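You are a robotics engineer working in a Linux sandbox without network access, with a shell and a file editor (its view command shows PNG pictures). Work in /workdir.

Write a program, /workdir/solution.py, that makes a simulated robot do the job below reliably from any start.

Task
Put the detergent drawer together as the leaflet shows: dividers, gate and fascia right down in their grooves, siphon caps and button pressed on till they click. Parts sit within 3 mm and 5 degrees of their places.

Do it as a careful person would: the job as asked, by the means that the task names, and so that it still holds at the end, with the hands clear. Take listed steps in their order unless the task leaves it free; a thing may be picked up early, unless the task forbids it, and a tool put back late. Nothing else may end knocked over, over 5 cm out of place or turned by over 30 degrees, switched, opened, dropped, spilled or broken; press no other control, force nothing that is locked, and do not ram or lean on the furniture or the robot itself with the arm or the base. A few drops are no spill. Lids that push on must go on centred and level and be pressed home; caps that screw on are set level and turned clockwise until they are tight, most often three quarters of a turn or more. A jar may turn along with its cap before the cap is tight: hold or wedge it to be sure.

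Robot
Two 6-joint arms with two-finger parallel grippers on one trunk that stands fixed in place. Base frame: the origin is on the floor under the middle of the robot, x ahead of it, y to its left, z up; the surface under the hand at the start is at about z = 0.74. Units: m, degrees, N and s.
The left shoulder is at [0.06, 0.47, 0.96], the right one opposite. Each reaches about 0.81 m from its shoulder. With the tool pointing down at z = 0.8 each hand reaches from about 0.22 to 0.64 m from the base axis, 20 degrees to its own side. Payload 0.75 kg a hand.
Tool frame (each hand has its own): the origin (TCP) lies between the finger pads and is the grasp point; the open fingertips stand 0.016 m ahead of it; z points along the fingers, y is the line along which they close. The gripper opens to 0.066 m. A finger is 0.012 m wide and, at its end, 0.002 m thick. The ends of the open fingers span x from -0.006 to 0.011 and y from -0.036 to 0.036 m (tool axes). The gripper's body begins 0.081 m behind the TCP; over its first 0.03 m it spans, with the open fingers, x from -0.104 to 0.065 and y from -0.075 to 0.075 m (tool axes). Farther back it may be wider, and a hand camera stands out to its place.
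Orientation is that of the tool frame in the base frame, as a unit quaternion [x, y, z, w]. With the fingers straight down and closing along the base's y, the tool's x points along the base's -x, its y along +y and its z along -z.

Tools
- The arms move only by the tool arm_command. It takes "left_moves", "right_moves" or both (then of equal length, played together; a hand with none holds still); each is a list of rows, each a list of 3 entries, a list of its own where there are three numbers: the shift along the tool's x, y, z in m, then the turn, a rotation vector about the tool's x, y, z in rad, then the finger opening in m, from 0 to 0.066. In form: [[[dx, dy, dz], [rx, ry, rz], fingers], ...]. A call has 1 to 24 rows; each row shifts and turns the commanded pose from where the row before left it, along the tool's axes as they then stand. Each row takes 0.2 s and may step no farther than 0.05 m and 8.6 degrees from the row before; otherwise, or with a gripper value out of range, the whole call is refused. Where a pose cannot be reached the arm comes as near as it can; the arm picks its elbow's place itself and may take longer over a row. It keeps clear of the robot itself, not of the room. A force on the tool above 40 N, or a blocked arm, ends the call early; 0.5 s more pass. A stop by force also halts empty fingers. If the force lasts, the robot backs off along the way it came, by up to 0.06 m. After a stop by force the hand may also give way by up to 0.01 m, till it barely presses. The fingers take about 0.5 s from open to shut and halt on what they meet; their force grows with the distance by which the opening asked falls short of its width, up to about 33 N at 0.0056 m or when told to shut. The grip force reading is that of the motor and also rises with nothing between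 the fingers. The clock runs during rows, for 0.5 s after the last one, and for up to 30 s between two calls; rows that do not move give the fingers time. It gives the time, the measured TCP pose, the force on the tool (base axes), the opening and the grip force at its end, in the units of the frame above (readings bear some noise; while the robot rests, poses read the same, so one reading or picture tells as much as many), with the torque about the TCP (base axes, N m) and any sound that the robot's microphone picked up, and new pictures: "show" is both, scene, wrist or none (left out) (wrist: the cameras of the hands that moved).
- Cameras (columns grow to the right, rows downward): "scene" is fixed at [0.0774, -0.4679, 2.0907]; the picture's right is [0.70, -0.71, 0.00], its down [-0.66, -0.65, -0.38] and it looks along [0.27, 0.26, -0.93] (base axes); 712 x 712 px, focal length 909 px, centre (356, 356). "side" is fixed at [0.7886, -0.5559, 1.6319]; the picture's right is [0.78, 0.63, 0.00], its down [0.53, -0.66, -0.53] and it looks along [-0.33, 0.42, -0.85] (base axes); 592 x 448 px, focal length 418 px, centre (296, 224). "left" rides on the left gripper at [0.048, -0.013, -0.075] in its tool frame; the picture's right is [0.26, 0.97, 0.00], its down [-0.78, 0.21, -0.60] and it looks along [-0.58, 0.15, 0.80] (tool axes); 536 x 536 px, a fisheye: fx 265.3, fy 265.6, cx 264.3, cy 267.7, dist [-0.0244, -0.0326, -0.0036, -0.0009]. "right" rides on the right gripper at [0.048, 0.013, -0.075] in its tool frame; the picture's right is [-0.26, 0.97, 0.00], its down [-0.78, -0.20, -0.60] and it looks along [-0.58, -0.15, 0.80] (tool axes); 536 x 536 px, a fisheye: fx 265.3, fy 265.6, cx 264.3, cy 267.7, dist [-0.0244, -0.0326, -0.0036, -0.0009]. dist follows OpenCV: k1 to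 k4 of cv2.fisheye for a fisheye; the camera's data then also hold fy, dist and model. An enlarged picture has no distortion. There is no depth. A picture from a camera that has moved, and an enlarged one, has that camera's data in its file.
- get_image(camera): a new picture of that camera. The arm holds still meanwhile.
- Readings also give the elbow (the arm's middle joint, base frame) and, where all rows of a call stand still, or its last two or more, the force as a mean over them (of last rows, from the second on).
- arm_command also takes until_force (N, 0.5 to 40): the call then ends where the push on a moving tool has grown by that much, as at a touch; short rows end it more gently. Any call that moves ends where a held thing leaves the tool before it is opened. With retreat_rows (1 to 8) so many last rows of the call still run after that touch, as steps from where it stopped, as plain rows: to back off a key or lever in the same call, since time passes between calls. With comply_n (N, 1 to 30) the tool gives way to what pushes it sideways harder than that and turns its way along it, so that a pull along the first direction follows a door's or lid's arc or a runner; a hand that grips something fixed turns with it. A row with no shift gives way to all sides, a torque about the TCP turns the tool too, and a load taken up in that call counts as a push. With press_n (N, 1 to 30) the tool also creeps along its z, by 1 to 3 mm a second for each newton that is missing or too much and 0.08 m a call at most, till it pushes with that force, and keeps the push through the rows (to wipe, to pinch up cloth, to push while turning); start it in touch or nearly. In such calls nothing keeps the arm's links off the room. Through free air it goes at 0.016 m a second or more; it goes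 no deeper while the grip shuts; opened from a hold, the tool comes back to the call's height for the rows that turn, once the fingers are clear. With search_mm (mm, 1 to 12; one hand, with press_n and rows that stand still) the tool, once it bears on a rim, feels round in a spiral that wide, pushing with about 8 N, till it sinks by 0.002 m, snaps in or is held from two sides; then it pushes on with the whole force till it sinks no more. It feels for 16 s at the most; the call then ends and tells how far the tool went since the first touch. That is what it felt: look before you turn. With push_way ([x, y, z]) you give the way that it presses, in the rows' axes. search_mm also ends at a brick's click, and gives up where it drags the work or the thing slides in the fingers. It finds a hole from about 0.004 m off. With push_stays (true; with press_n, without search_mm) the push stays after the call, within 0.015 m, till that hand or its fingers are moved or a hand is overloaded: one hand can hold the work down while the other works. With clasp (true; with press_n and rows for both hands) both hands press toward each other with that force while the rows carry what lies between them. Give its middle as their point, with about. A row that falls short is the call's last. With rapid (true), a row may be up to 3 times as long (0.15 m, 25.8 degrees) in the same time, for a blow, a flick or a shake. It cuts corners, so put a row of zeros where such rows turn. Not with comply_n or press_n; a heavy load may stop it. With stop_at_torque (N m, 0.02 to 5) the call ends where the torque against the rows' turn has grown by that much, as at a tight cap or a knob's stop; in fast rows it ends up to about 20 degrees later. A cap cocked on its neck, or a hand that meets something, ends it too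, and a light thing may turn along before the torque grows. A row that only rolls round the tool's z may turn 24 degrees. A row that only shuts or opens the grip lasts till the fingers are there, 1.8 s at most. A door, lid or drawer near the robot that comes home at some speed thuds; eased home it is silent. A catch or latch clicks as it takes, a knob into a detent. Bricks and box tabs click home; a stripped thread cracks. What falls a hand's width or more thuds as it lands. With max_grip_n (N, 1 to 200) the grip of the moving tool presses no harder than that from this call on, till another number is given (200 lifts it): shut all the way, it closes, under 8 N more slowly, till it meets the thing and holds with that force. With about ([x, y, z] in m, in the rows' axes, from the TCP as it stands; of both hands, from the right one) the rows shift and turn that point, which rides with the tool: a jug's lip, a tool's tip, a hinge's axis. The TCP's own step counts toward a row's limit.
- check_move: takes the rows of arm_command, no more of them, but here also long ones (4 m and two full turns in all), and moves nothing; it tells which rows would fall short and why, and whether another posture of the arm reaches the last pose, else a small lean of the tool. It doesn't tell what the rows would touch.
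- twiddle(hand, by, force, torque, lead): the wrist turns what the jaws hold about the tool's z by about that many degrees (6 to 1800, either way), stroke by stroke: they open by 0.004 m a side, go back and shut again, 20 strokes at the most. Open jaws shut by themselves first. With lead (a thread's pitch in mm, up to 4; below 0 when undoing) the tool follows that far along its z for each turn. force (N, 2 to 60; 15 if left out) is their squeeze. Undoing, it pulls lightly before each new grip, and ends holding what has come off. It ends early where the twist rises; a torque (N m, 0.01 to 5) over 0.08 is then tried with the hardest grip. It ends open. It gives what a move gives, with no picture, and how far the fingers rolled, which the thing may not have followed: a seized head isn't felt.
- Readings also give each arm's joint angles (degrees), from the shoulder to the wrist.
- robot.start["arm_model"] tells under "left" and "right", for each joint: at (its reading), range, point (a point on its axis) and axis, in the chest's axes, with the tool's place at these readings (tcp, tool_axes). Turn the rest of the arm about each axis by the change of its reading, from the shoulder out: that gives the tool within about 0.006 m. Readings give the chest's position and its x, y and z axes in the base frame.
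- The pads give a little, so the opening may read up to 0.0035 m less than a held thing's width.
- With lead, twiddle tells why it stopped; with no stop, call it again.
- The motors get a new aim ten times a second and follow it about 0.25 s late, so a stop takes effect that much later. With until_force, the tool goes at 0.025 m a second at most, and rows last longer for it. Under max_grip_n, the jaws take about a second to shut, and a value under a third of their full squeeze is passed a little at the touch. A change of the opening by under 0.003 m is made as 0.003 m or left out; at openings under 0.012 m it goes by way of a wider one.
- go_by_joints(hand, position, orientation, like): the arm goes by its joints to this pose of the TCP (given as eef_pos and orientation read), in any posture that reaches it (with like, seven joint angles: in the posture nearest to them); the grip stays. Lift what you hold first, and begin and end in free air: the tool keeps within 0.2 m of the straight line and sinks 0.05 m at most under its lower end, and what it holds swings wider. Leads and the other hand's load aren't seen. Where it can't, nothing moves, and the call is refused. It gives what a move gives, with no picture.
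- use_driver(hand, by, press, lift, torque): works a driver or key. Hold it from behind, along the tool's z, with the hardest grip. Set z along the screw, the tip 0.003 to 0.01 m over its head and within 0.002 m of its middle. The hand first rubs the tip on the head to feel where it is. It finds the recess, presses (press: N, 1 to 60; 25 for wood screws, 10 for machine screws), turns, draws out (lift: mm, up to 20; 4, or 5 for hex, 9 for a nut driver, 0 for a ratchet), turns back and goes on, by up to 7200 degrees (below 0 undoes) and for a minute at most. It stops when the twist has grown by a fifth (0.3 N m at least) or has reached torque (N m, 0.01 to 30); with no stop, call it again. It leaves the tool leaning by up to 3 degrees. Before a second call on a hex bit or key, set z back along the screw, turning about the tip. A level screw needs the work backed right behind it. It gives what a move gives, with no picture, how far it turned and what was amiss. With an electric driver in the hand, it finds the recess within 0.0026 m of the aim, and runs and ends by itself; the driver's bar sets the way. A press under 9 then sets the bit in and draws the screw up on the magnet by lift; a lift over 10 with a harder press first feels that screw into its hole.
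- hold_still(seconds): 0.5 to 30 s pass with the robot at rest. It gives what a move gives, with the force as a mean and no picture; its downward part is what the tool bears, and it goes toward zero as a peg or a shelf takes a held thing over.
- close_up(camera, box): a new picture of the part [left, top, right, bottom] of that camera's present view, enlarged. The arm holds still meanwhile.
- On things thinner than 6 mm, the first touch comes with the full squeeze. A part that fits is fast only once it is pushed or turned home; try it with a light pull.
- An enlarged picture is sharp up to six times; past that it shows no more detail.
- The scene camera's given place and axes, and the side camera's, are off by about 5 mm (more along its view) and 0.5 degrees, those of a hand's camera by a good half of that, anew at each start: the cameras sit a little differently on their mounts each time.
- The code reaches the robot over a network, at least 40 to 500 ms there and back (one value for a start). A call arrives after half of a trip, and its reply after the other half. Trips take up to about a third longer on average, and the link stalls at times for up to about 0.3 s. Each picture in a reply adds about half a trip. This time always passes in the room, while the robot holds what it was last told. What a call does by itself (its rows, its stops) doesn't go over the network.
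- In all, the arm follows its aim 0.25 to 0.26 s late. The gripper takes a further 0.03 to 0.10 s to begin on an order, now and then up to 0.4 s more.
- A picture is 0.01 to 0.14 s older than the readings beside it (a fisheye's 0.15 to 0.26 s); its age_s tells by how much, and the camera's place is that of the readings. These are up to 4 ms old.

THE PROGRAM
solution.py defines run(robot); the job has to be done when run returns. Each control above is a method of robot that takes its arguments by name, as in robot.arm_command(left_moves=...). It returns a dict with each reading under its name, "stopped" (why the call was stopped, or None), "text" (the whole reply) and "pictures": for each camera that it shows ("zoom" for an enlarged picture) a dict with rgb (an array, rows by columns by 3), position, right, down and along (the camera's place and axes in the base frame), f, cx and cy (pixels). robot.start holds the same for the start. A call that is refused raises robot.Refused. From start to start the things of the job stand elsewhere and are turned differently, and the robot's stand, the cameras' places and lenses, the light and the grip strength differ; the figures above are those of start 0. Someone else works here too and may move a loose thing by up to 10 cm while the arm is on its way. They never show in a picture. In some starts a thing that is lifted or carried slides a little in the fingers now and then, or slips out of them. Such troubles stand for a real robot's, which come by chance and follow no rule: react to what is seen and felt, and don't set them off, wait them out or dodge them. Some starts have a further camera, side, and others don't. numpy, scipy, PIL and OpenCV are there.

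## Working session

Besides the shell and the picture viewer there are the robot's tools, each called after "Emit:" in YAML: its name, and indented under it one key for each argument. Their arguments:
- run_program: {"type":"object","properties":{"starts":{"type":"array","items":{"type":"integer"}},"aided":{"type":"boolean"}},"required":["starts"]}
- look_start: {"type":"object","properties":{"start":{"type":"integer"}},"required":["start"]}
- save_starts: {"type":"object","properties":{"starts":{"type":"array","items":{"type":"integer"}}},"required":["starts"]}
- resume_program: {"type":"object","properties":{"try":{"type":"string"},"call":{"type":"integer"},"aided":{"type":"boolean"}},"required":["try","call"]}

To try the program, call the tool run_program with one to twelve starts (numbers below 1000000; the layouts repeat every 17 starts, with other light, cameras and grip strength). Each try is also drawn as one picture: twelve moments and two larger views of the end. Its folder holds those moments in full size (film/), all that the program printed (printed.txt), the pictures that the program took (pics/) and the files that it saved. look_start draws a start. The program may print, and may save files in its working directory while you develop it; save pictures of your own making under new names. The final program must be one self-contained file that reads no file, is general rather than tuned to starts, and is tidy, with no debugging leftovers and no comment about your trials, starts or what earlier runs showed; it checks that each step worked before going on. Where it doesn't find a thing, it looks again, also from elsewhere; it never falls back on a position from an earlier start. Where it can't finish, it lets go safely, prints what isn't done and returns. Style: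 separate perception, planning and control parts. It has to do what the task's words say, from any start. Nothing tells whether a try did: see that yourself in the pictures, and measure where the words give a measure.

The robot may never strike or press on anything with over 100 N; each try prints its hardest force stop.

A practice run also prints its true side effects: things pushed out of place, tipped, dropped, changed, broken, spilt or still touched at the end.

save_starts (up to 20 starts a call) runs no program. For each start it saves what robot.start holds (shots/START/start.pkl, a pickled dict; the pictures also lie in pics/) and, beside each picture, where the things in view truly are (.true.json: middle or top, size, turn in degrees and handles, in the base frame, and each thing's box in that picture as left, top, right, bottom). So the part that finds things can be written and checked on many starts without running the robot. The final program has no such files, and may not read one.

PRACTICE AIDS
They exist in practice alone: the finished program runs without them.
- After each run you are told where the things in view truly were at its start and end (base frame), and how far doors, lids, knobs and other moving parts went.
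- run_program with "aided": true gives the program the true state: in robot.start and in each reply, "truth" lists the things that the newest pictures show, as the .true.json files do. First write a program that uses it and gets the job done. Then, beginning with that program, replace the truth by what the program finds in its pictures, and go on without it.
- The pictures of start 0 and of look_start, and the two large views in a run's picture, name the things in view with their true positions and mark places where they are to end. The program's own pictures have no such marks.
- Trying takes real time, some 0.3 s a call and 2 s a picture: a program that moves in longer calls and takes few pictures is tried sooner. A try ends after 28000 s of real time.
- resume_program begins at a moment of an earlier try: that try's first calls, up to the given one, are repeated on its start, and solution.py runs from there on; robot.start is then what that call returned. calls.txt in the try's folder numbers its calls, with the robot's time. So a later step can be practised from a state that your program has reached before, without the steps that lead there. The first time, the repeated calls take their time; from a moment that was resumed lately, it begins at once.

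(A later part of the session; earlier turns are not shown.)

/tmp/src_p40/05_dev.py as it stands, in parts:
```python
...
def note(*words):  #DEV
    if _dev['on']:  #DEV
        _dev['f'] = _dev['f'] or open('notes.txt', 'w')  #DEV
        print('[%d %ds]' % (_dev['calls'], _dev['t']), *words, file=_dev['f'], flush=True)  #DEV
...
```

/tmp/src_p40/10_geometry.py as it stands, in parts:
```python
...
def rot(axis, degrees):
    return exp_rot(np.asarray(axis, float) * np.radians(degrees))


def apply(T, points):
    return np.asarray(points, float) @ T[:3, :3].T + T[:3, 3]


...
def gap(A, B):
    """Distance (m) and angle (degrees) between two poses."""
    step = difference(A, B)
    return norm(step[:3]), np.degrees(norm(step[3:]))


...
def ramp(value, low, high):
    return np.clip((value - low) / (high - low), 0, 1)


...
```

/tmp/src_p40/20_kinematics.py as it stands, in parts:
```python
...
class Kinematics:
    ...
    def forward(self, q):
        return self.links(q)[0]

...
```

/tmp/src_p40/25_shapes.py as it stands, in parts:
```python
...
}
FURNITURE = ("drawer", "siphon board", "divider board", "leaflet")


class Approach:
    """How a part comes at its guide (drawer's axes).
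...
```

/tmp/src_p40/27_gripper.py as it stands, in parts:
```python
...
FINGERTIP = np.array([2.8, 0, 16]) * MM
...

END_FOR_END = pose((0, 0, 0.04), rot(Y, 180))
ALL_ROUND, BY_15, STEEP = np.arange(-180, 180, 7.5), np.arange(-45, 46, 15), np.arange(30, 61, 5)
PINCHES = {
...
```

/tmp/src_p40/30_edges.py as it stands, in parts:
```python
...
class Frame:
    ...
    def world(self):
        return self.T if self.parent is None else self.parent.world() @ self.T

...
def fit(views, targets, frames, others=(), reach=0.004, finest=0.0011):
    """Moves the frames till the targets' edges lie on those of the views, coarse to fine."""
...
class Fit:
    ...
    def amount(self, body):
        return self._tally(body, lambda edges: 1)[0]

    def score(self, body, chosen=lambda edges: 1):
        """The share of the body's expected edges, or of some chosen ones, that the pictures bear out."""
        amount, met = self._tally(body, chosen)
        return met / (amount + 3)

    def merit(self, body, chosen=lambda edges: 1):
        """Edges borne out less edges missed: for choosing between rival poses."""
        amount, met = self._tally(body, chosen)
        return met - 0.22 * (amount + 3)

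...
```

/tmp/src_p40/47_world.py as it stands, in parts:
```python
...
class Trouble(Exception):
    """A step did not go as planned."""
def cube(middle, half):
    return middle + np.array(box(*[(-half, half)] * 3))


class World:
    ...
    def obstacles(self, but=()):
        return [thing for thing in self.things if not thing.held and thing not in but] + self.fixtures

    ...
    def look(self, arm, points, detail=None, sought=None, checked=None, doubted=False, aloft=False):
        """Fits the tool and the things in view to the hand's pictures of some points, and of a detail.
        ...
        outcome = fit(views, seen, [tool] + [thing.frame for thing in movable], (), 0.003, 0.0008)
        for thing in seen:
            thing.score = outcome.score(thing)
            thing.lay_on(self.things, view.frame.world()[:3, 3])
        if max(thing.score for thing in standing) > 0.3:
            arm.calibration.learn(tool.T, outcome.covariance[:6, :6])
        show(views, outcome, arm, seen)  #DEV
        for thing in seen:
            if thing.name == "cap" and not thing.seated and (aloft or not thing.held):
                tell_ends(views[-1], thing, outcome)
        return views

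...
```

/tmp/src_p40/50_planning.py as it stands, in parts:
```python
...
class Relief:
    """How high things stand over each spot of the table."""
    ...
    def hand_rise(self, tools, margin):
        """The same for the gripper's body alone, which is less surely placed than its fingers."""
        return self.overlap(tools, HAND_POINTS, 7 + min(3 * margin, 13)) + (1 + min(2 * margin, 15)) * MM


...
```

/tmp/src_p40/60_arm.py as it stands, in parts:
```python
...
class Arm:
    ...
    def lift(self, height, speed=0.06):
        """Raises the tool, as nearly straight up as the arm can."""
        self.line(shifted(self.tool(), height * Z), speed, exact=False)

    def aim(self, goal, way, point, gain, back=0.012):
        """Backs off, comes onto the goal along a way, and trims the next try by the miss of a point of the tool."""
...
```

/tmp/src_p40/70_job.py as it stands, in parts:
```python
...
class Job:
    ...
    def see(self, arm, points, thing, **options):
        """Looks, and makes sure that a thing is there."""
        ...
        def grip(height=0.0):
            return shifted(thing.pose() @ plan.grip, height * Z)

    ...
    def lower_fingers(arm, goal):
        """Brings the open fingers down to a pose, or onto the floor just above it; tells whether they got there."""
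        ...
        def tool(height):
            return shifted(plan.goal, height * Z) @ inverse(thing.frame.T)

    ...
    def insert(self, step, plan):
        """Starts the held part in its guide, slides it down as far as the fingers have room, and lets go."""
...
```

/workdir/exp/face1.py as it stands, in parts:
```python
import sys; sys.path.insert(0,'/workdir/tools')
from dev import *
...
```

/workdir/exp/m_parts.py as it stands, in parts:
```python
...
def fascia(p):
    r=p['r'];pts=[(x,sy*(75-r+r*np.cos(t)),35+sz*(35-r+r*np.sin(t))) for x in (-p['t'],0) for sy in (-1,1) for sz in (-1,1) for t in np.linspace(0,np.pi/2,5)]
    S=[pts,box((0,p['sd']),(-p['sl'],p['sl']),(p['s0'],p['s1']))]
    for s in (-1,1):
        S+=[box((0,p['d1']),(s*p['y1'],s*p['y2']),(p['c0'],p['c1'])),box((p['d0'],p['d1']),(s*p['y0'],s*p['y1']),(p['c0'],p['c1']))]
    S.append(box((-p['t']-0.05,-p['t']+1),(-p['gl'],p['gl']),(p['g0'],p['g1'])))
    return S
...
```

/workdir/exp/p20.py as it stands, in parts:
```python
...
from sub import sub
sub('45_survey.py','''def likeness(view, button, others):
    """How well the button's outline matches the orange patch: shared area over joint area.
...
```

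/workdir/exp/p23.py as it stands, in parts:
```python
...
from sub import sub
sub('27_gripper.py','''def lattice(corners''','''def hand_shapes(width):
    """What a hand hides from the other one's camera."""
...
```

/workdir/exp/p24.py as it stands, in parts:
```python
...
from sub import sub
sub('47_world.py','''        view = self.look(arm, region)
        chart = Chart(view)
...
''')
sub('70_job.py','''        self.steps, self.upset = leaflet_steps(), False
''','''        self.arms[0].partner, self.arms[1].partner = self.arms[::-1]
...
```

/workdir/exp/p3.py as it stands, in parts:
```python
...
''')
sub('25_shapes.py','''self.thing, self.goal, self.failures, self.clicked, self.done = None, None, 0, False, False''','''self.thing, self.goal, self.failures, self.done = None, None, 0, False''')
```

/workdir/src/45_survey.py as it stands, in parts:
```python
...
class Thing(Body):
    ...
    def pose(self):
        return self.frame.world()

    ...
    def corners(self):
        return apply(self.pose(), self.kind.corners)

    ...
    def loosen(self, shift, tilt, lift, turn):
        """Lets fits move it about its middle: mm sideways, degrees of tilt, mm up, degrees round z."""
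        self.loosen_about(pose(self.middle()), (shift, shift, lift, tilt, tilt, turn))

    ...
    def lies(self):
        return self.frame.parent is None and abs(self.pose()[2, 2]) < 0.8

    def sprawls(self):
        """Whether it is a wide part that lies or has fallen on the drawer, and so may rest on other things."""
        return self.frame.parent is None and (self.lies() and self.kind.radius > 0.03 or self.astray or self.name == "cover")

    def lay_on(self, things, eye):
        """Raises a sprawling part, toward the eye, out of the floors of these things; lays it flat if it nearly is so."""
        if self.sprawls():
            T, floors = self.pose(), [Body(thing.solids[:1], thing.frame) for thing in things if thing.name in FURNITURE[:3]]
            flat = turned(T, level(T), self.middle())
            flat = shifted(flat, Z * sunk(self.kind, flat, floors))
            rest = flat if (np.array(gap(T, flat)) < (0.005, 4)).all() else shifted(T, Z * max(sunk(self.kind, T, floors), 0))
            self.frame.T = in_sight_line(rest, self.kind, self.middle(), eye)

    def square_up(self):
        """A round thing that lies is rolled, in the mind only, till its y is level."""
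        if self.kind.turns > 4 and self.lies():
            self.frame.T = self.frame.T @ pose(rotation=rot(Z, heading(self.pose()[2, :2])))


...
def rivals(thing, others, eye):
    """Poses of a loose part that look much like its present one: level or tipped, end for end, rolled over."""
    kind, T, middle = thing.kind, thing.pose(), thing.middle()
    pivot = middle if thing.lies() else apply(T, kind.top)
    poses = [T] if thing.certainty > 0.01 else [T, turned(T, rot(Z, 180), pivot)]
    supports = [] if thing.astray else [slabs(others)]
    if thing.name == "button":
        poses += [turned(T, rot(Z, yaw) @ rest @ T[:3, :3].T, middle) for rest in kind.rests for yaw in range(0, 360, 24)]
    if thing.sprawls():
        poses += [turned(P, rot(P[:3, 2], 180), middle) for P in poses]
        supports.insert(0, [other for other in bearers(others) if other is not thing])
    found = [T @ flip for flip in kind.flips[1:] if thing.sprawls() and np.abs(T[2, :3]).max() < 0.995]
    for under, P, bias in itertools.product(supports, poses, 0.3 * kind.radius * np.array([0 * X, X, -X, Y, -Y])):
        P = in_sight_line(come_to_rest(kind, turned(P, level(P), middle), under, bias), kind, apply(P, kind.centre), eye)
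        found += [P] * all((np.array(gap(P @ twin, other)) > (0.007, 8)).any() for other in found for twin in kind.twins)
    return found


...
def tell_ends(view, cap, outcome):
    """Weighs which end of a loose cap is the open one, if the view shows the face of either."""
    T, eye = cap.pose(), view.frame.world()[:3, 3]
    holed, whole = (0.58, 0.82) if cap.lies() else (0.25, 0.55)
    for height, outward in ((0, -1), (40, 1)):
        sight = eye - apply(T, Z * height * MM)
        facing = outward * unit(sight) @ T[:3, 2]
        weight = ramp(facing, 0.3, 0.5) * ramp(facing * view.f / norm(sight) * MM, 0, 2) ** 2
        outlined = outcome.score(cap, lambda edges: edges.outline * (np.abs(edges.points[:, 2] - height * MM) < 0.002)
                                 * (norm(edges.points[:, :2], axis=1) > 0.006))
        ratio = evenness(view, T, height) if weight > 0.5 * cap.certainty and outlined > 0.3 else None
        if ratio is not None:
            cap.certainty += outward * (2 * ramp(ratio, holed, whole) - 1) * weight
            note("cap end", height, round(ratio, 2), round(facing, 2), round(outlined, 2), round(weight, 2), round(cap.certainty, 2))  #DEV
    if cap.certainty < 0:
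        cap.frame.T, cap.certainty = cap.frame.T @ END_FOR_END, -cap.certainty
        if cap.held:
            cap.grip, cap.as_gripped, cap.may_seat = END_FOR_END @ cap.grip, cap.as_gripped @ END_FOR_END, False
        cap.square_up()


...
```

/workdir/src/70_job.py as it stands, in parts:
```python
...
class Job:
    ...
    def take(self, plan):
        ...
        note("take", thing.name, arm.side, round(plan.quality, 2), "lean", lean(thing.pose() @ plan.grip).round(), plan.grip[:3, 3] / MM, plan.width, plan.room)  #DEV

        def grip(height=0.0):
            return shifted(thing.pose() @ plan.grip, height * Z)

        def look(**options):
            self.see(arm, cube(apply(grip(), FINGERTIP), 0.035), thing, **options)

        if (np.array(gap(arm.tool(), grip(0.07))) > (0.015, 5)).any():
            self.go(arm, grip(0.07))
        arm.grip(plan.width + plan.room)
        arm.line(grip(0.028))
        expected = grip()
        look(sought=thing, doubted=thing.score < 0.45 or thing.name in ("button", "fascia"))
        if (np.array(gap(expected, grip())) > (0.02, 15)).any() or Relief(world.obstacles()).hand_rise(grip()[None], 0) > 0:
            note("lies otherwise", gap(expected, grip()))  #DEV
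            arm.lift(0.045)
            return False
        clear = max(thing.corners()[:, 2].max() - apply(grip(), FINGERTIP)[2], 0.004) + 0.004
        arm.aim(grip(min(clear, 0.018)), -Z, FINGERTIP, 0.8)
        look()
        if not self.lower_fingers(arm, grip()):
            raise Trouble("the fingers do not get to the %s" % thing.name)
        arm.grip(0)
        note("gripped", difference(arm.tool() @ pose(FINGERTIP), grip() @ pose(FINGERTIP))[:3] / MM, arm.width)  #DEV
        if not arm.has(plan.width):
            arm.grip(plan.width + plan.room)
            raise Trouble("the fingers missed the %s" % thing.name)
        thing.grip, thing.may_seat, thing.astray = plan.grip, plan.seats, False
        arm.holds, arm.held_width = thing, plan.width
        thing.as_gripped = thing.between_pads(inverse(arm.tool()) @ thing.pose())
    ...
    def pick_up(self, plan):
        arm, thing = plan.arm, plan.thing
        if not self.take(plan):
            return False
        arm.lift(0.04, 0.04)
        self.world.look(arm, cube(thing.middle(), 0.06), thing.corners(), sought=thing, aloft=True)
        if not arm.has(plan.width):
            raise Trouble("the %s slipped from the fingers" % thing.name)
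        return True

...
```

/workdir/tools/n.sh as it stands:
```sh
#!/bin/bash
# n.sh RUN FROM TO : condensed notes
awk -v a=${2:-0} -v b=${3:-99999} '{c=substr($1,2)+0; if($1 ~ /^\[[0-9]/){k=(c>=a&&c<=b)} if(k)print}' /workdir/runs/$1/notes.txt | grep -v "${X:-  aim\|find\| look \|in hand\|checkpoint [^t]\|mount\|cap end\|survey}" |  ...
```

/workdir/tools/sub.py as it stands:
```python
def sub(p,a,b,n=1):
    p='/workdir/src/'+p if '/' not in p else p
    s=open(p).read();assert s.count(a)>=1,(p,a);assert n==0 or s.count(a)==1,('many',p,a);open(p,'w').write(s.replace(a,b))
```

```bash
cd /workdir && cat > /tmp/p42.py <<'E'
import sys; sys.path.insert(0,'/workdir/tools')
from sub import sub
sub('45_survey.py','''    def square_up(self):
        """A round thing''','''    def weigh_reversal(self, evidence, reversal):
        """Adds evidence that it is the way round that it is believed to be; reverses it if that is now the less likely."""
        self.certainty += evidence
        if self.certainty < 0:
            self.frame.T, self.certainty = self.frame.T @ reversal, -self.certainty
            if self.held:
                self.grip, self.as_gripped, self.may_seat = reversal @ self.grip, self.as_gripped @ reversal, False
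            self.square_up()

    def square_up(self):
        """A round thing''')
sub('45_survey.py','''    holed, whole = (0.58, 0.82) if cap.lies() else (0.25, 0.55)
''','''    holed, whole = (0.58, 0.82) if cap.lies() else (0.25, 0.55)
    evidence = 0.0
''')
sub('45_survey.py','''            cap.certainty += outward * (2 * ramp(ratio, holed, whole) - 1) * weight
            note("cap end", height, round(ratio, 2), round(facing, 2), round(outlined, 2), round(weight, 2), round(cap.certainty, 2))  #DEV
    if cap.certainty < 0:
        cap.frame.T, cap.certainty = cap.frame.T @ END_FOR_END, -cap.certainty
        if cap.held:
            cap.grip, cap.as_gripped, cap.may_seat = END_FOR_END @ cap.grip, cap.as_gripped @ END_FOR_END, False
        cap.square_up()
''','''            evidence += outward * (2 * ramp(ratio, holed, whole) - 1) * weight
            note("cap end", height, round(ratio, 2), round(facing, 2), round(outlined, 2), round(weight, 2), round(cap.certainty + evidence, 2))  #DEV
    cap.weigh_reversal(evidence, END_FOR_END)


def tell_faces(view, fascia, others):
    """Weighs which face of an upright fascia is its front; from above only the channels on its back show that."""
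    T, outcomes = fascia.frame.T, []
    for P in (T, T @ BACK_TO_FRONT):
        fascia.frame.T = P
        fascia.loosen(1, 1, 1, 1)
        outcome = fit([view], [fascia], [fascia.frame], others, 0.002, 0.0008)
        outcomes.append((outcome.merit(fascia), outcome.amount(fascia), outcome.score(fascia)))
    fascia.frame.T = T
    merits, amounts, scores = np.transpose(outcomes)
    if scores.max() > 0.35:
        evidence = (merits[0] - merits[1]) / (amounts.mean() + 30)
        note("faces", scores, round(evidence, 2), round(fascia.certainty, 2))  #DEV
        fascia.weigh_reversal(min(evidence, 0.25 - fascia.certainty), BACK_TO_FRONT)
''')
sub('45_survey.py',"poses = [T] if thing.certainty > 0.01 else","poses = [T] if thing.certainty > 0.01 and not thing.sprawls() else")
sub('27_gripper.py',"END_FOR_END = pose((0, 0, 0.04), rot(Y, 180))\n","")
sub('25_shapes.py','''FURNITURE = ("drawer", "siphon board", "divider board", "leaflet")
''','''FURNITURE = ("drawer", "siphon board", "divider board", "leaflet")
END_FOR_END = pose((0, 0, 0.04), rot(Y, 180))  # of a cap
BACK_TO_FRONT = pose((-0.012, 0, 0), rot(Z, 180))  # of the fascia
''')
sub('47_world.py','''            if thing.name == "cap" and not thing.seated and (aloft or not thing.held):
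                tell_ends(views[-1], thing, outcome)
''','''            if thing.seated or thing.held and not aloft:
                continue
            if thing.name == "cap":
                tell_ends(views[-1], thing, outcome)
            elif thing.name == "fascia" and thing.pose()[2, 2] > 0.8:
                tell_faces(view, thing, seen)
''')
sub('70_job.py','''        def look(**options):
            self.see(arm, cube(apply(grip(), FINGERTIP), 0.035), thing, **options)

''','''        def lies_otherwise(**options):
            expected = grip()
            self.see(arm, cube(apply(grip(), FINGERTIP), 0.035), thing, **options)
            return not near(expected, grip(), 0.02, 15)

''')
sub('70_job.py','''        expected = grip()
        look(sought=thing, doubted=thing.score < 0.45 or thing.name in ("button", "fascia"))
        if (np.array(gap(expected, grip())) > (0.02, 15)).any() or Relief(world.obstacles()).hand_rise(grip()[None], 0) > 0:
            note("lies otherwise", gap(expected, grip()))  #DEV
            arm.lift(0.045)
            return False
''','''        doubted = thing.score < 0.45 or thing.name in ("button", "fascia")
        if lies_otherwise(sought=thing, doubted=doubted) or Relief(world.obstacles()).hand_rise(grip()[None], 0) > 0:
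            note("lies otherwise")  #DEV
            arm.lift(0.045)
            return False
''')
sub('70_job.py','''        look()
        if not self.lower_fingers(arm, grip()):''','''        if lies_otherwise():
            note("lies otherwise")  #DEV
            arm.lift(0.06)
            return False
        if not self.lower_fingers(arm, grip()):''')
sub('70_job.py','''        if (np.array(gap(arm.tool(), grip(0.07))) > (0.015, 5)).any():''','''        if not near(arm.tool(), grip(0.07), 0.015, 5):''')
sub('70_job.py','''thing.corners(), sought=thing, aloft=True)
        arm.aim(tool(0.006)''','''thing.corners(), sought=thing, aloft=True)
        if gap(arm.tool(), tool(0.03))[1] > 60:
            raise Trouble("the %s is the other way round" % thing.name)
        arm.aim(tool(0.006)''')
sub('45_survey.py',"flat if (np.array(gap(T, flat)) < (0.005, 4)).all() else","flat if near(T, flat, 0.005, 4) else")
sub('45_survey.py',"all((np.array(gap(P @ twin, other)) > (0.007, 8)).any() for other in found for twin in kind.twins)","(not any(near(P @ twin, other, 0.007, 8) for other in found for twin in kind.twins))")
E
python3 /tmp/p42.py; grep -n "def gap" -B2 -A8 src/10_geometry.py; grep -n "\bnear\b" src/*.py | cut -c1-150; grep -n "np.array(gap" src/*.py | cut -c1-170
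```

```text
54-
55-
56:def gap(A, B):
57-    """Distance (m) and angle (degrees) between two poses."""
58-    step = difference(A, B)
59-    return norm(step[:3]), np.degrees(norm(step[3:]))
60-
61-
62-def between(A, B, share):
63-    return nudged(A, share * difference(A, B))
64-
src/10_geometry.py:119:        near = entering[np.arange(len(rays)), face]
src/10_geometry.py:121:        return np.where((near < far) & (near > 0), near, np.inf), face
src/30_edges.py:159:        near, far = apply(inverse(view.frame.world()) @ T, ends[edge])[..., 2].T
src/30_edges.py:161:        self.points = ends[edge, 0] + along * (share * near / (share * near + (1 - share) * far))[:, None]
src/30_edges.py:221:        for side, near, beyond in ((0, colours[:, :-4], colours[:, 4:]), (1, colours[:, 4:], colours[:, :-4])):
src/30_edges.py:222:            unblurred = np.maximum(near + 0.3 * (near - beyond), 0.4 * near)
src/30_edges.py:223:            suits = suits * np.maximum(tone_match(self.tones[side], near), tone_match(self.tones[side], unblurred, False))
src/45_survey.py:59:            rest = flat if near(T, flat, 0.005, 4) else shifted(T, Z * max(sunk(self.kind, T, floors), 0))
src/45_survey.py:169:        """The cells of the table top; notes the line x = edge[0] + edge[1] * y of its near edge."""
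src/45_survey.py:292:            for cell, way, near in zip(np.tile(cells - middle + half * step + step // 2, (3, 1)), np.tile(ways, 3), np.repeat((-1
src/45_survey.py:293:                cv2.circle(maps[(way + near) % 8], np.round(cell).astype(int).tolist(), 2, 0.0, -1)
src/45_survey.py:430:        found += [P] * (not any(near(P @ twin, other, 0.007, 8) for other in found for twin in kind.twins))
src/45_survey.py:483:    near = 0.002 * view.f / norm(thing.middle() - view.frame.world()[:3, 3])
src/45_survey.py:485:    return outcome.score(thing, lambda edges: theirs.query(edges.pixels)[0] > near)
src/47_world.py:115:        """The table ends at a wall on the right: the hands stay near the things on that side."""
src/55_stations.py:69:        low, near, wide = (self.relief.under(points, margin).max(-1) - TABLE for margin in (2, 9, 25))
src/55_stations.py:71:        return 100.0 * ((low > 0.002) | (inside < 0.005)) + (near > 0.002) + 2 * (wide > 0.03) + (inside < 0.03)
src/55_stations.py:97:        near = ndimage.binary_dilation(self.crowding < 100) | (np.abs(
src/55_stations.py:99:        tolls = np.full((len(ranked),) + near.shape, np.inf, np.float32)
src/55_stations.py:101:            toll[near] = 1 + 2 * self.crowding[near] - reach_quality(choice.arm, self.poses[near] @ choice.grips.poses[k])
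src/55_stations.py:209:    near = [part for part in world.loose() if part not in wanted and not part.held
src/55_stations.py:211:    for part in sorted(near, key=lambda part: -ease([part])):
src/55_stations.py:213:        if choices and ease([part]) > ease([]) + 1 or ease(near) > ease([]) + 50:
src/55_stations.py:244:        near = (np.abs(np.moveaxis(cells, 0, -1) - slide.cell) <= (3, 3, 2)).all(-1)
src/55_stations.py:245:        near[stations.here] = False
src/55_stations.py:246:        quality[near] = np.minimum(quality[near], worth)
src/70_job.py:95:            return not near(expected, grip(), 0.02, 15)
src/70_job.py:97:        if not near(arm.tool(), grip(0.07), 0.015, 5):
src/47_world.py:215:        if (np.array(gap(T, thing.frame.T)) > (0.001, 90)).any(): note("lengthwise", thing.name, (difference(T, thing.frame.T) / MM_DEG)[[0, 5]], np.a
src/60_arm.py:110:        if exact and (np.array(gap(end, self.kinematics.forward(path[-1]))) > (0.001, 0.5)).any():
```

```bash
cd /workdir && sed -i 's/\bnear(/close_to(/' src/45_survey.py src/70_job.py && cat > /tmp/p43.py <<'E'
import sys; sys.path.insert(0,'/workdir/tools')
from sub import sub
sub('10_geometry.py','''def between(A, B, share):''','''def close_to(A, B, distance, degrees):
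    return bool((np.array(gap(A, B)) <= (distance, degrees)).all())


def between(A, B, share):''')
sub('60_arm.py',"(np.array(gap(end, self.kinematics.forward(path[-1]))) > (0.001, 0.5)).any():","not close_to(end, self.kinematics.forward(path[-1]), 0.001, 0.5):")
E
python3 /tmp/p43.py; grep -n "close_to" src/*.py | cut -c1-140; cat tools/rs.sh; grep -n "TROUBLE" runs/053_start13[79]/notes.txt; tools/rs.sh 053_start138 415
```

```text
src/10_geometry.py:62:def close_to(A, B, distance, degrees):
src/45_survey.py:59:            rest = flat if close_to(T, flat, 0.005, 4) else shifted(T, Z * max(sunk(self.kind, T, floors), 0))
src/45_survey.py:430:        found += [P] * (not any(close_to(P @ twin, other, 0.007, 8) for other in found for twin in kind.twins))
src/60_arm.py:110:        if exact and not close_to(end, self.kinematics.forward(path[-1]), 0.001, 0.5):
src/70_job.py:95:            return not close_to(expected, grip(), 0.02, 15)
src/70_job.py:97:        if not close_to(arm.tool(), grip(0.07), 0.015, 5):
#!/bin/bash
# rs.sh RUN CALL : build a solution that resumes from a checkpoint
cat > /workdir/exp/r.py <<F
def run(robot):
    Thing.astray=False;robot=Log(robot);J,ex=restore(robot,'/workdir/runs/$1/state$(printf %03d $2).pkl')
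    J.arms[0].partner,J.arms[1].partner=J.arms[::-1]
    for a,b in zip(J.steps,leaflet_steps()):
        for k,v in vars(b).items():
            if k not in vars(a) or k=='approaches': setattr(a,k,v)
    ${3:-pass}
    J.carry_on()
F
/workdir/tools/mk.sh exp/r.py
runs/053_start137/notes.txt:599:[566 1041s] TROUBLE the button does not enter its guide
runs/053_start139/notes.txt:237:[236 593s] TROUBLE the right arm was stopped: out of reach
runs/053_start139/notes.txt:253:[253 648s] TROUBLE the right arm was stopped: out of reach
runs/053_start139/notes.txt:271:[275 712s] TROUBLE the right arm was stopped: out of reach
runs/053_start139/notes.txt:350:[362 921s] TROUBLE the cap is not where it was
```

Emit:
resume_program:
  try: "runs/053_start138"
  call: 415

```text
start 138: the program ran to its end; ended at 1065 s after 93 calls; force stops 0; side effects: none; picture: runs/054_start138/film.png
truly, at the start (base frame, m): detergent drawer middle [0.501, -0.12, 0.764], turned -17.0 degrees; long divider middle [0.59, -0.431, 0.771], turned -93.0 degrees; short divider middle [0.519, 0.165, 0.771], turned -95.0 degrees; short divider middle [0.513, 0.1, 0.771], turned -95.0 degrees; liquid gate middle [0.406, 0.142, 0.776], turned -95.0 degrees; softener cover middle [0.528, -0.368, 0.759], turned -92.0 degrees; drawer fascia middle [0.511, 0.263, 0.784], turned -96.0 degrees; siphon cap middle [0.389, -0.355, 0.757], turned -49.0 degrees; siphon cap middle [0.303, -0.442, 0.748], turned 12.0 degrees; release button middle [0.401, -0.491, 0.757], turned -175.0 degrees; divider board middle [0.47, 0.175, 0.75], turned -95.0 degrees
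truly, at the end (base frame, m): detergent drawer middle [0.457, -0.093, 0.764], turned 2.0 degrees; long divider middle [0.456, -0.093, 0.766], turned 2.0 degrees; short divider middle [0.42, -0.066, 0.766], turned 1.0 degrees; short divider middle [0.494, -0.064, 0.766], turned 1.0 degrees; liquid gate middle [0.448, -0.122, 0.771], turned 2.0 degrees; softener cover middle [0.494, -0.064, 0.792], turned 1.0 degrees; drawer fascia middle [0.339, -0.096, 0.775], turned 2.0 degrees; siphon cap middle [0.457, -0.065, 0.766], turned 105.0 degrees; siphon cap middle [0.531, -0.063, 0.766], turned -138.0 degrees; release button middle [0.556, -0.118, 0.785], turned 2.0 degrees
The drawer is put together.
```

```bash
cd /workdir && grep -n "faces" runs/054_start138/notes.txt; X='aim|in hand' W=150 tools/n.sh 053_start139 215 365 | cut -c1-150 | head -110
```

```text
16:[439 933s] faces [0.67 0.64] 0.07 0.0
19:[443 941s] faces [0.49 0.62] -0.08 0.07
23:[448 955s] faces [0.67 0.55] 0.14 0.01
26:[451 961s] faces [0.62 0.54] 0.09 0.15
29:[453 963s] faces [0.61 0.55] 0.08 0.24
34:[458 970s] faces [0.48 0.44] 0.05 0.25
38:[462 978s] faces [0.63 0.57] 0.08 0.25
[216 548s] look 62 [-0.01 -0.47 0.29 -0.1 0.26 -0.06] drawe:0.68 divid:0.76 sipho:0.84 cover:0.60 gate:0.40 long :0.57 short:0.74
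[216 548s] off seat gate 0.4 [-0.12 -0.04 1.76] 1.793
[217 553s] aim [ 0.33 -1.44 -1.22 -0.07 -0.11 0.08] [0.6 1. 2.8]
[218 553s] look 63 [-0.13 -0.36 0.17 -0.03 0.06 0.07] drawe:0.69 divid:0.65 sipho:0.82 cover:0.59 gate:0.32 long :0.56 short:0.80
[219 556s] aim [-0.12 0.37 0.68 0.04 0.12 0.01] [1.7 0.4 3.3]
[220 559s] pressed 6 0.0 [ 1.14 0.97 -6.11] [-0.64 -0.29 8.18] proud -1.0
[224 564s] look 64 [ 0.27 0.44 -0.01 0.16 0.12 0.02] drawe:0.73 divid:0.76 sipho:0.78 cover:0.71 gate:0.45 cap:0.46 cap:0.76 long :0.60 short:0.72
[224 564s] off seat gate 0.45 [-0.1 -0.07 0.93] 1.008
[224 564s] checkpoint done gate
[224 564s] next cap -3.7 -4.0 best -2.8
[228 580s] look 65 [-0.83 -1.73 1.42 -0.22 0.13 0.28] drawe:0.75 sipho:0.83 cover:0.78 cap:0.76 cap:0.66
[229 580s] look 66 [ 0.62 0.72 -1.32 0.06 -0.08 0.02] sipho:0.80 cover:0.78 cap:0.79 cap:0.70
[229 580s] cap end 40 0.9 0.53 0.38 0.36 0.87
[232 585s] look 67 [ 0.44 2.43 2.26 1.07 -1.05 1.12] sipho:0.71 cover:0.80 cap:0.70 cap:0.77
[232 585s] cap end 0 0.44 0.49 0.58 0.36 0.45
[235 589s] look 68 [ 0.17 0.96 0.25 0.58 -0.32 0.59] sipho:0.80 cover:0.67 cap:0.63 cap:0.72
[236 593s] STOPPED right None [ 4.2 -1.5 -4.4] ["right hand out of reach, approached as far as the arm can: row 9 (row 9: the arm would meet the robot
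[236 593s] TROUBLE the right arm was stopped: out of reach
[236 593s] checkpoint trouble
[247 610s] find siphon board 0.72 [ 0.47 -0.43 0.75] [0. 0. 1.]
[247 610s] find divider board 0.78 [0.48 0.12 0.75] [-0. -0. 1.]
[247 610s] find leaflet 0.45 [ 0.72 -0.19 0.87] [0. 0. 1.]
[247 610s] find cover 0.73 [ 0.48 -0.43 0.76] [-0. 0. 1.]
[247 610s] find cap 0.78 [ 0.37 -0.42 0.76] [-0.99 -0.13 -0. ]
[247 610s] find cap 0.75 [ 0.36 -0.34 0.76] [-0.99 0.13 -0.01]
[247 610s] find button 0.64 [ 0.45 -0.55 0.76] [-1. 0.02 -0. ]
[247 610s] find fascia 0.79 [0.55 0.28 0.78] [-0. -0. 1.]
[247 610s] survey [('drawer', (0.75)), ('gate', 0.0), ('long divider', 0.0), ('short divider', 0.0), ('short divider', 0.0), ('divider board', (0.78))
[247 610s] next cap -3.8 -4.1 best -2.9
[251 644s] look 69 [-1.62 -0.4 0.32 -0.53 0.31 -0.14] drawe:0.74 sipho:0.83 cover:0.77 cap:0.76 cap:0.61
[252 644s] look 70 [ 0.59 0.7 -1.19 0.08 -0.09 0.03] sipho:0.76 cover:0.77 cap:0.74 cap:0.74
[252 644s] cap end 40 0.91 0.54 0.44 0.39 0.39
[253 648s] STOPPED right None [ 3.9 -2.1 -5.1] ["right hand out of reach, approached as far as the arm can: row 5 (row 5: the arm would meet the robot
[253 648s] TROUBLE the right arm was stopped: out of reach
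[253 648s] checkpoint trouble
[266 664s] find siphon board 0.7 [ 0.47 -0.43 0.75] [0. 0. 1.]
[266 664s] find divider board 0.77 [0.48 0.12 0.75] [-0. -0. 1.]
[266 664s] find leaflet 0.41 [ 0.72 -0.19 0.87] [0. 0. 1.]
[266 664s] find cover 0.7 [ 0.48 -0.43 0.76] [-0. 0. 1.]
[266 664s] find cap 0.8 [ 0.37 -0.42 0.76] [-0.99 -0.13 -0. ]
[266 664s] find cap 0.77 [ 0.36 -0.34 0.76] [-0.99 0.14 -0.01]
[266 664s] find button 0.7 [ 0.45 -0.55 0.76] [-1. -0.01 0.01]
[266 664s] find fascia 0.78 [0.55 0.28 0.78] [-0. -0. 1.]
[266 664s] survey [('drawer', (0.74)), ('gate', 0.0), ('long divider', 0.0), ('short divider', 0.0), ('short divider', 0.0), ('divider board', (0.77))
[266 664s] next cap -3.8 -4.1 best -2.9
[270 703s] look 71 [-1.22 -0.44 0.65 -0.37 0.3 -0.01] drawe:0.73 sipho:0.84 cover:0.78 cap:0.76 cap:0.60
[271 703s] look 72 [ 0.55 0.51 -1.06 0.06 -0.11 0.04] sipho:0.79 cover:0.76 cap:0.74 cap:0.73
[271 703s] cap end 40 0.91 0.54 0.44 0.39 0.39
[274 708s] look 73 [-0.2 2.7 1.43 0.84 -0.68 1. ] sipho:0.66 cover:0.82 cap:0.72 cap:0.78
[274 708s] cap end 40 0.48 0.47 0.67 0.32 -0.32
[275 712s] STOPPED right None [ 2.3 -1.2 -5.1] ["right hand out of reach, approached as far as the arm can: row 10 (row 10: the arm would meet the rob
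[275 712s] TROUBLE the right arm was stopped: out of reach
[275 712s] checkpoint trouble
[288 729s] find siphon board 0.7 [ 0.47 -0.43 0.75] [0. 0. 1.]
[288 729s] find divider board 0.77 [0.48 0.12 0.75] [ 0. -0. 1.]
[288 729s] find leaflet 0.41 [ 0.72 -0.19 0.87] [0. 0. 1.]
[288 729s] find cover 0.7 [ 0.48 -0.43 0.76] [-0. 0. 1.]
[288 729s] find cap 0.8 [ 0.37 -0.42 0.76] [-0.99 -0.12 -0. ]
[288 729s] find cap 0.77 [ 0.36 -0.34 0.76] [-0.99 0.14 -0.01]
[288 729s] find button 0.7 [ 0.45 -0.55 0.76] [-1. -0.01 0.01]
[288 729s] find fascia 0.78 [0.55 0.28 0.78] [-0. -0. 1.]
[288 729s] survey [('drawer', (0.75)), ('gate', 0.0), ('long divider', 0.0), ('short divider', 0.0), ('short divider', 0.0), ('divider board', (0.77))
[288 729s] next cap -3.8 -4.1 best -2.9
[292 770s] look 74 [-1.64 -0.38 0.55 -0.35 0.3 -0.15] drawe:0.74 sipho:0.82 cover:0.76 cap:0.72 cap:0.69
[293 770s] look 75 [ 0.53 0.58 -0.98 0.05 -0.07 0.04] sipho:0.76 cover:0.76 cap:0.73 cap:0.74
[293 770s] cap end 40 0.9 0.55 0.38 0.39 0.39
[296 775s] look 76 [ 0.22 2.17 1.61 0.78 -0.53 0.96] sipho:0.69 cover:0.86 cap:0.71 cap:0.78
[296 775s] cap end 40 0.49 0.47 0.65 0.32 -0.32
[299 779s] look 77 [ 0.02 0.01 0.02 0.2 -0.06 0.02] sipho:0.61 cover:0.83 cap:0.56 cap:0.77
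[299 779s] cap end 0 0.29 0.56 0.39 0.39 0.71
[299 779s] take cap right -3.72 lean 41.0 [ 5.8 -0. 38.76] 0.016 0.013
[303 789s] look 78 [-0.02 -0.7 -1.18 -0.78 0.06 -0.6 ] sipho:0.73 cover:0.74 cap:0.70 cap:0.68
[303 789s] cap end 40 0.87 0.65 0.43 0.31 0.7
[304 792s] aim [-2.54 1.49 1.16 0.36 -0.21 0.02] [-3.1 -0.2 3.5]
[305 792s] look 79 [ 0.05 -0.09 -0.04 -0.35 0.26 -0.02] drawe:0.80 sipho:0.77 cover:0.74 cap:0.71 cap:0.71
[306 795s] aim [-0.82 -0.53 -2.78 -0.17 0.82 -0.58] [-6.7 -0.8 12.1]
[307 798s] aim [-1.04 0.13 -2.42 0.15 0.38 0.32] [-9.9 -3.2 16.8]
[307 798s] floor 2.421
[308 800s] aim [-0.47 -1.21 -0.64 -0.02 0.36 0.1 ] [-2.3 1.1 2.9]
[309 801s] gripped [-3.35 0.13 1.23] 0.014
[312 804s] in hand [0. 0. 0. 0. 0. 0.]
[312 804s] slid in hand [ 2.07 -0.03 -4.44]
[312 804s] look 80 [-0.49 0.13 -0.87 0.05 0.19 -0. ] drawe:0.68 sipho:0.64 cover:0.67 cap:0.75 cap:0.71
[312 804s] cap end 40 0.89 0.6 0.57 1.0 1.7
[314 818s] checkpoint hover
[316 818s] in hand [0. 0. 0. 0. 0. 0.]
[316 818s] look 81 [-0.16 -1.56 -0.63 0.16 -0.22 -0.14] drawe:0.75 gate:0.52 long :0.55 short:0.64 short:0.61 divid:0.60 sipho:0.80 cover:0.54 cap:0.8
[316 818s] rel [-0.66 1.06 33.73 -0.66 1.06 33.73] 1.5
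[316 818s] try 1 [0. 0. 0.] False
[317 824s] aim [ 2. -0.4 2.2 0.15 -0.47 -0.11] [-3.4 -5.9 2.3]
[319 824s] look 82 [ 0.07 -0.17 -0.34 -0.03 -0.06 -0.05] drawe:0.72 gate:0.43 long :0.62 short:0.74 short:0.57 divid:0.61 sipho:0.85 cover:0.43 cap:0.
[319 824s] rel [-1.92 0.6 7.07 -1.92 0.6 7.07] 2.7
[320 828s] aim [-0.53 -1.17 -3.12 -0.67 0.11 0.2 ] [-3.2 -4.1 2.4]
[321 830s] aim [-0.57 0.06 -0.73 -0.11 0.18 0.07] [-4.4 -5.7 1.9]
[323 830s] look 83 [-0.15 -0.38 -0.24 0.07 -0.07 -0.08] drawe:0.69 gate:0.43 long :0.56 short:0.76 short:0.53 divid:0.63 sipho:0.87 cover:0.44 cap:0.7
[323 830s] rel [ 0.42 -0.65 4.02 0.42 -0.65 4.02] 0.9
[326 834s] in hand [0. 0. 0. 0. 0. 0.]
[326 834s] look 84 [ 0.18 0.16 0.04 0.11 0.11 -0. ] drawe:0.69 gate:0.37 long :0.54 short:0.71 short:0.48 divid:0.65 sipho:0.89 cap:0.70
[326 834s] rel [ 0.93 0.09 -2.19 0.93 0.09 -2.19] 1.3
[326 834s] down 0.014
[329 839s] look 85 [ 0.46 -0.1 -0.06 0.01 -0.2 0.06] drawe:0.57 long :0.41 short:0.57 divid:0.58 cap:0.64
[329 839s] rel [ 0.57 -0.61 -16.43 0.57 -0.61 -16.43] 0.9
[331 845s] checkpoint released
[332 845s] look 86 [-0.06 -0.23 -0.03 0.02 -0.09 -0.08] drawe:0.79 gate:0.49 long :0.55 short:0.56 short:0.57 divid:0.66 sipho:0.82 cover:0.58 cap:0.6
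[332 845s] off seat cap 0.64 [ 0.11 -0.17 1.43] 1.471
[335 854s] look 87 [-1.54 -0.86 -0.23 -0.41 0.12 -0.49] drawe:0.80 long :0.55 short:0.48 short:0.46 divid:0.65 cap:0.41
[335 854s] off seat cap 0.41 [ 0.01 -0.08 1.74] 1.760
[336 858s] aim [-1.17 1.13 -1.53 -0.11 0.17 -0.01] [1.3 1.3 2.6]
[337 858s] look 88 [-0.37 -0.06 0.61 -0.03 -0.05 -0.22] drawe:0.86 long :0.51 short:0.45 short:0.53 divid:0.60 cap:0.35
[338 862s] aim [ 0.49 -0.77 0.37 -0.15 0. 0.17] [1.5 1.5 2.2]
```

```bash
cd /workdir && cat src/60_arm.py; sed -n 1,120p src/50_planning.py
```

```text
# ======================================================================================
# Control: one arm
# ======================================================================================

class Arm:
    """Moves one tool to true poses, through its calibration and against its joints' friction."""

    def __init__(self, robot, side):
        self.robot, self.side = robot, side
        start, model = robot.start, robot.start["arm_model"][side]
        self.kinematics = Kinematics(model, np.array(start["chest position"]))
        reading = pose(start[side + "_eef_pos"], Rotation.from_matrix(np.transpose(model["tool_axes"])).as_matrix())
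        self.q = self.kinematics.solve(reading)
        self.calibration = Calibration(self.kinematics, self.q)
        self.frame = Frame(reading)
        self.camera = HandCamera(robot, side, self.frame, reading)
        self.command, self.anchored, self.reply = reading, False, start
        self.opening = self.width = min(start[side + "_width"], WIDEST)
        self.holds, self.held_width, self.heard_click, self.trim = None, 0.0, False, np.zeros(6)
        inward = rot(Z, -92 if side == "left" else 92)
        self.rest = pose(self.kinematics.shoulder + inward @ (0.25, 0, 0.11), inward @ DOWN)
        self.bound_for, self.snags, self.partner, self.ways = self.rest, [], None, np.zeros(6)

    def tool(self):
        return self.frame.T

    def view(self, points):
        view = self.camera.view(points, self.width)
        view.blockers.append(Body(hand_shapes(self.partner.width), self.partner.frame))
        return view

    def loosen(self):
        """Lets fits move the tool as far as the calibration is in doubt; tells that covariance."""
        doubt = self.calibration.uncertainty()
        self.frame.expected, self.frame.information = self.tool().copy(), np.linalg.inv(doubt)
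        return doubt

    def force(self):
        return np.array(self.reply.get(self.side + "_mean force", self.reply[self.side + "_wrist_force"]))

    def take_reading(self, reading):
        self.q = self.kinematics.solve(reading)
        self.calibration.move_to(self.q)
        self.frame.T = self.calibration.true_pose(self.q)

    def reading_for(self, T):
        return self.kinematics.forward(self.calibration.joints_for(T))

    def _read(self, reply):
        self.reply, self.width = reply, reply[self.side + "_width"]
        self.heard_click |= any(line.startswith("heard") and ("snap" in line or "click" in line)
                                for line in reply["text"].splitlines())
        if "heard" in reply["text"]: note("SOUND", [l for l in reply["text"].splitlines() if "heard" in l])  #DEV
        R = Rotation.from_quat(reply[self.side + "_orientation"]).as_matrix()
        self.take_reading(pose(reply[self.side + "_eef_pos"], R))

    def _call(self, rows, **options):
        """Plays rows, and raises Trouble unless they ran to their end."""
        self._read(self.robot.arm_command(**{self.side + "_moves": rows}, **options))
        if self.reply["stopped"] or "out of reach" in self.reply["text"]:
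            note("STOPPED", self.side, self.reply["stopped"], self.force(), [l for l in self.reply["text"].splitlines() if "reach" in l])  #DEV
            self.command, self.anchored = self.kinematics.forward(self.q), False
            raise Trouble("the %s arm was stopped: %s" % (self.side, self.reply["stopped"] or "out of reach"))

    def has(self, width):
        """Whether the shut fingers hold something about that wide."""
        return max(0.0007, width - 0.0045) < self.width < width + 0.003

    def send(self, commands, **options):
        """Takes the commanded pose through these poses, one a row as far as their steps allow."""
        rows, ends = [], [self.command]
        for goal in commands:
            start = ends[-1]
            distance, angle = gap(start, goal)
            count = int(max(distance / 0.048, angle / 8.3)) + 1
            for k in range(count):
                end = between(start, goal, (k + 1) / count)
                step = np.round(difference(ends[-1], end), 4)
                rows.append([step[:3].tolist(), step[3:].tolist(), self.opening])
                ends.append(nudged(ends[-1], step))
        for first in range(0, len(rows), 24):
            self.command = ends[min(first + 24, len(rows))]
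            self._call(rows[first:first + 24], **options)

    def grip(self, opening):
        self.opening = float(np.clip(opening, 0, WIDEST))
        self.send([self.command] * 2)

    def softness(self, q):
        """For each joint: how far it sags from its command, and how far friction makes it trail."""
        T, points, _ = self.kinematics.links(q)
        lever = norm((0.6 * points[3] + 0.4 * T[:3, 3] - points[0])[:2])
        return (np.radians([0, 2.5 * lever - 0.2, 0.5, 0, 0.05, 0]),
                np.radians([0.12, 1.3 * lever + 0.08, 0.4, 0.15, 0.15, 0.05]))

    def anchor(self):
        """Gives the arm its present pose as an absolute command, from which rows can be counted."""
        T = self.kinematics.forward(self.q - self.softness(self.q)[0])
        self._read(self.robot.go_by_joints(hand=self.side, position=T[:3, 3].tolist(),
                                           orientation=Rotation.from_matrix(T[:3, :3]).as_quat().tolist(),
                                           like=self.reply[self.side + "_joint angles"]))
        self.command, self.anchored = T, True

    def can_follow(self, path):
        return self.kinematics.slack(np.array(path), 9).min() >= min(1.5, self.kinematics.slack(self.q, 9) - 1)

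    def follow(self, path, ease=True, exact=True):
        """Goes through joint postures, one a row, and then eases the strain on the joints."""
        end, path = self.kinematics.forward(path[-1]), self.kinematics.drawn_in(path)
        if exact and not close_to(end, self.kinematics.forward(path[-1]), 0.001, 0.5):
            raise Trouble("the %s arm does not reach so far" % self.side)
        ways = np.clip(np.diff(np.vstack([self.q, path]), axis=0) * len(path) / np.radians(0.06), -1, 1)
        strained = [(self.q, 0.7 * ways[0]), *zip(path, ways)]
        if ease:
            strained += [strained[-1]] * 2 + [(path[-1], 0)]
        commands, self.ways = [], strained[-1][1]
        for q, way in strained:
            sag, drag = self.softness(q)
            commands.append(self.kinematics.forward(q - sag + way * drag))
        self.send(commands)

    def line(self, goal, speed=0.06, exact=True):
        """Takes the tool along a straight line, at about this speed."""
        start = self.tool()
        distance, angle = gap(start, goal)
        count = int(max(distance, np.radians(angle) * 0.25) / (0.2 * speed)) + 1
        path = [self.calibration.joints_for(between(start, goal, (k + 1) / count)) for k in range(count)]
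        self.follow(path, exact=exact)

    def lift(self, height, speed=0.06):
        """Raises the tool, as nearly straight up as the arm can."""
        self.line(shifted(self.tool(), height * Z), speed, exact=False)

    def aim(self, goal, way, point, gain, back=0.012):
        """Backs off, comes onto the goal along a way, and trims the next try by the miss of a point of the tool."""
        target = turned(shifted(goal, self.trim[:3]), exp_rot(self.trim[3:]), apply(goal, point) + self.trim[:3])
        distances = np.r_[back, np.linspace(back, 0, int(back / 0.003) + 1)]
        self.follow([self.calibration.joints_for(shifted(target, -d * way)) for d in distances], ease=False)
        miss = np.r_[apply(goal, point) - apply(self.tool(), point), log_rot(goal[:3, :3] @ self.tool()[:3, :3].T)]
        note("  aim", miss / MM_DEG, self.force())  #DEV
        self.trim = np.clip(self.trim + gain * miss, -6 * MM_DEG * (1, 1, 1, 0.3, 0.3, 0.3), 6 * MM_DEG * (1, 1, 1, 0.3, 0.3, 0.3))
        return miss[:3]

    def as_read(self, shift):
        return self.reading_for(shifted(self.tool(), shift))[:3, 3] - self.reading_for(self.tool())[:3, 3]

    def advance(self, shift, speed=0.01):
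        """Goes on by a shift, leaving the strain as it is in all joints that need not turn back."""
        turn = self.calibration.joints_for(shifted(self.tool(), shift)) - self.calibration.joints_for(self.tool())
        change = np.where(np.abs(turn) > np.radians(0.06), np.sign(turn) - self.ways, 0)
        start = nudged(self.command, self.kinematics.jacobian(self.q) @ (0.8 * change * self.softness(self.q)[1]))
        shift, self.ways = self.as_read(shift), self.ways + change
        count = int(norm(shift) / (0.2 * speed)) + 1
        self.send([shifted(start, shift * (k + 1) / count) for k in range(count)])

    def press(self, force, seconds):
        """Pushes straight down with this force."""
        way = self.as_read(-0.01 * Z)
        self.anchored = False
        self.send([self.command] * int(seconds / 0.2), press_n=force,
                  push_way=unit(way @ self.command[:3, :3]).tolist())
# ======================================================================================
# Planning
# ======================================================================================

class Relief:
    """How high things stand over each spot of the table."""

    LOW, SHAPE = np.array([-0.1, -0.9]), (1100, 1700)

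    def __init__(self, bodies):
        self.bodies, self.height = bodies, np.full(self.SHAPE, TABLE, np.float32)
        for body in bodies:
            for solid in body.solids:
                self._add(solid, body.frame.world())
        self._grown = {}

    def _add(self, solid, T):
        corners = (apply(T, solid.corners)[:, :2] - self.LOW) / MM
        low = np.clip(np.floor(corners.min(0)), 0, self.SHAPE).astype(int)
        high = np.clip(np.ceil(corners.max(0)) + 1, 0, self.SHAPE).astype(int)
        spots = np.moveaxis(np.mgrid[low[0]:high[0], low[1]:high[1]], 0, -1) * MM + self.LOW
        normals = solid.normals @ T[:3, :3].T
        room = solid.offsets + normals @ T[:3, 3] - spots @ normals[:, :2].T
        slope = np.where(np.abs(normals[:, 2]) < 1e-6, 1e-6, normals[:, 2])
        top, bottom = (room / slope)[..., slope > 0].min(-1), (room / slope)[..., slope < 0].max(-1)
        patch = self.height[low[0]:high[0], low[1]:high[1]]
        patch[:] = np.where(top >= bottom, np.maximum(patch, top), patch)

    def under(self, points, margin):
        """The greatest height within so many millimetres of each point."""
        if margin not in self._grown:
            disc = cv2.getStructuringElement(cv2.MORPH_ELLIPSE, (2 * margin + 1,) * 2)
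            self._grown[margin] = cv2.dilate(self.height, disc)
        cells = np.clip(np.rint((points[..., :2] - self.LOW) / MM).astype(int), 0, np.array(self.SHAPE) - 1)
        return self._grown[margin][cells[..., 0], cells[..., 1]]

    def overlap(self, poses, points, margin):
        """For each pose, how far these points of it must rise to be clear."""
        placed = points @ np.swapaxes(poses[:, :3, :3], 1, 2) + poses[:, None, :3, 3]
        return (self.under(placed, margin) - placed[..., 2]).max(1)

    def rise(self, tools, openings, margin):
        """For each tool pose, how far the gripper must rise to be clear, by a margin in millimetres."""
        gaps = np.broadcast_to(openings, len(tools))[:, None, None] / 2 * FINGER_SIDES[:, None] * Y
        return np.maximum(self.overlap(tools, FINGER_POINTS + gaps, margin), self.hand_rise(tools, margin))

    def hand_rise(self, tools, margin):
        """The same for the gripper's body alone, which is less surely placed than its fingers."""
        return self.overlap(tools, HAND_POINTS, 7 + min(3 * margin, 13)) + (1 + min(2 * margin, 15)) * MM


MARGINS = (1, 2, 4)
LEAST_SLACK = 4.5
ROOM_TO_LEAVE = 0.010


def lean(tools):
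    return np.degrees(np.arccos(np.clip(-tools[..., 2, 2], -1, 1)))


def trunk_clearance(arm, tools):
    """How far the hand stays from the bar in front of the trunk and from its arm's own foot."""
    x, y, z = np.moveaxis(tools[:, :3, :3] @ HAND_CORNERS.T + tools[:, :3, 3:], 1, 0)
    radius = np.hypot(x - arm.kinematics.shoulder[0], y - arm.kinematics.shoulder[1])
    bar = np.minimum(np.maximum(x - 0.185, z - 0.85), np.maximum(x - 0.13, z - 0.92))
    return np.minimum(bar, np.maximum(radius - 0.11, z - 0.95)).min(1)


def reach_quality(arm, tools):
    """From 0 for poses that the arm takes with ease, down to -inf for those out of its reach.

    Poses at which something has gone wrong before count as harder.
    """
    poses = tools.reshape(-1, 4, 4)
    quality = np.full(len(poses), -np.inf)
    slack = arm.kinematics.slack(arm.calibration.rough_joints_for(poses))
    rows = np.flatnonzero(slack > LEAST_SLACK)
    poses = poses[rows]
    clearance = trunk_clearance(arm, poses)
    poses[:, 2, 3] += 0.05
    slack = np.minimum(slack[rows], arm.kinematics.slack(arm.calibration.rough_joints_for(poses)))
    strain = 3 * ((1 - ramp(slack, 8, 22)) ** 2 + 1 - ramp(slack, LEAST_SLACK, 8) + (1 - ramp(clearance, 0, 0.03)) ** 2)
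    for snag in arm.snags:
        alike = (poses[:, :3, :3] * snag[:3, :3]).sum((1, 2)) > 1 + 2 * np.cos(np.radians(12))
        strain += 1.5 * (alike & (norm(poses[:, :3, 3] - snag[:3, 3], axis=1) < 0.05))
    quality[rows] = np.where((slack > LEAST_SLACK) & (clearance > 0), -strain, -np.inf)
    return quality.reshape(tools.shape[:-2]) - (lean(tools) / 50) ** 2


def level_enough(tools, most=62):
    return (lean(tools) < most) & (np.abs(tools[..., 2, 1]) < 0.62)


def taking_quality(tools, grips, around, with_it, slope=0.0):
    """How freely the gripper gets to these grips on a thing with that slope; around is the relief without it."""
    quality = np.full(len(tools), -np.inf)
    rows = np.flatnonzero(level_enough(tools))
    for margin in MARGINS:
        if len(rows):
            wide = grips.widths[rows] + grips.rooms[rows]
            rise = with_it.rise(tools[rows], wide, margin) - slope * (margin + 1) * MM
            rise = np.maximum(rise, around.rise(tools[rows], grips.widths[rows], margin))
            rows = rows[rise < 0.0007]
            quality[rows] = -2.0 / margin
    return quality - grips.penalties - 4 * np.abs(tools[:, 2, 1])


def leaving_quality(tools, widths, around, limit, most_lean=62):
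    """How freely the gripper can let go at these poses or at most limit above them, and how far above."""
    quality, height = np.full(len(tools), -np.inf), np.zeros(len(tools))
    rows = np.flatnonzero(level_enough(tools, most_lean))
    for margin in MARGINS:
        if len(rows):
            rise = np.max([around.rise(tools[rows], widths[rows] + room, margin) for room in (0, ROOM_TO_LEAVE)], 0)
            rows, rise = rows[rise < limit], np.maximum(rise[rise < limit], 0)
            value = -2.0 / margin - 1.5 * rise / limit
            better = value > quality[rows]
            quality[rows[better]], height[rows[better]] = value[better], rise[better]
    return quality, height
```

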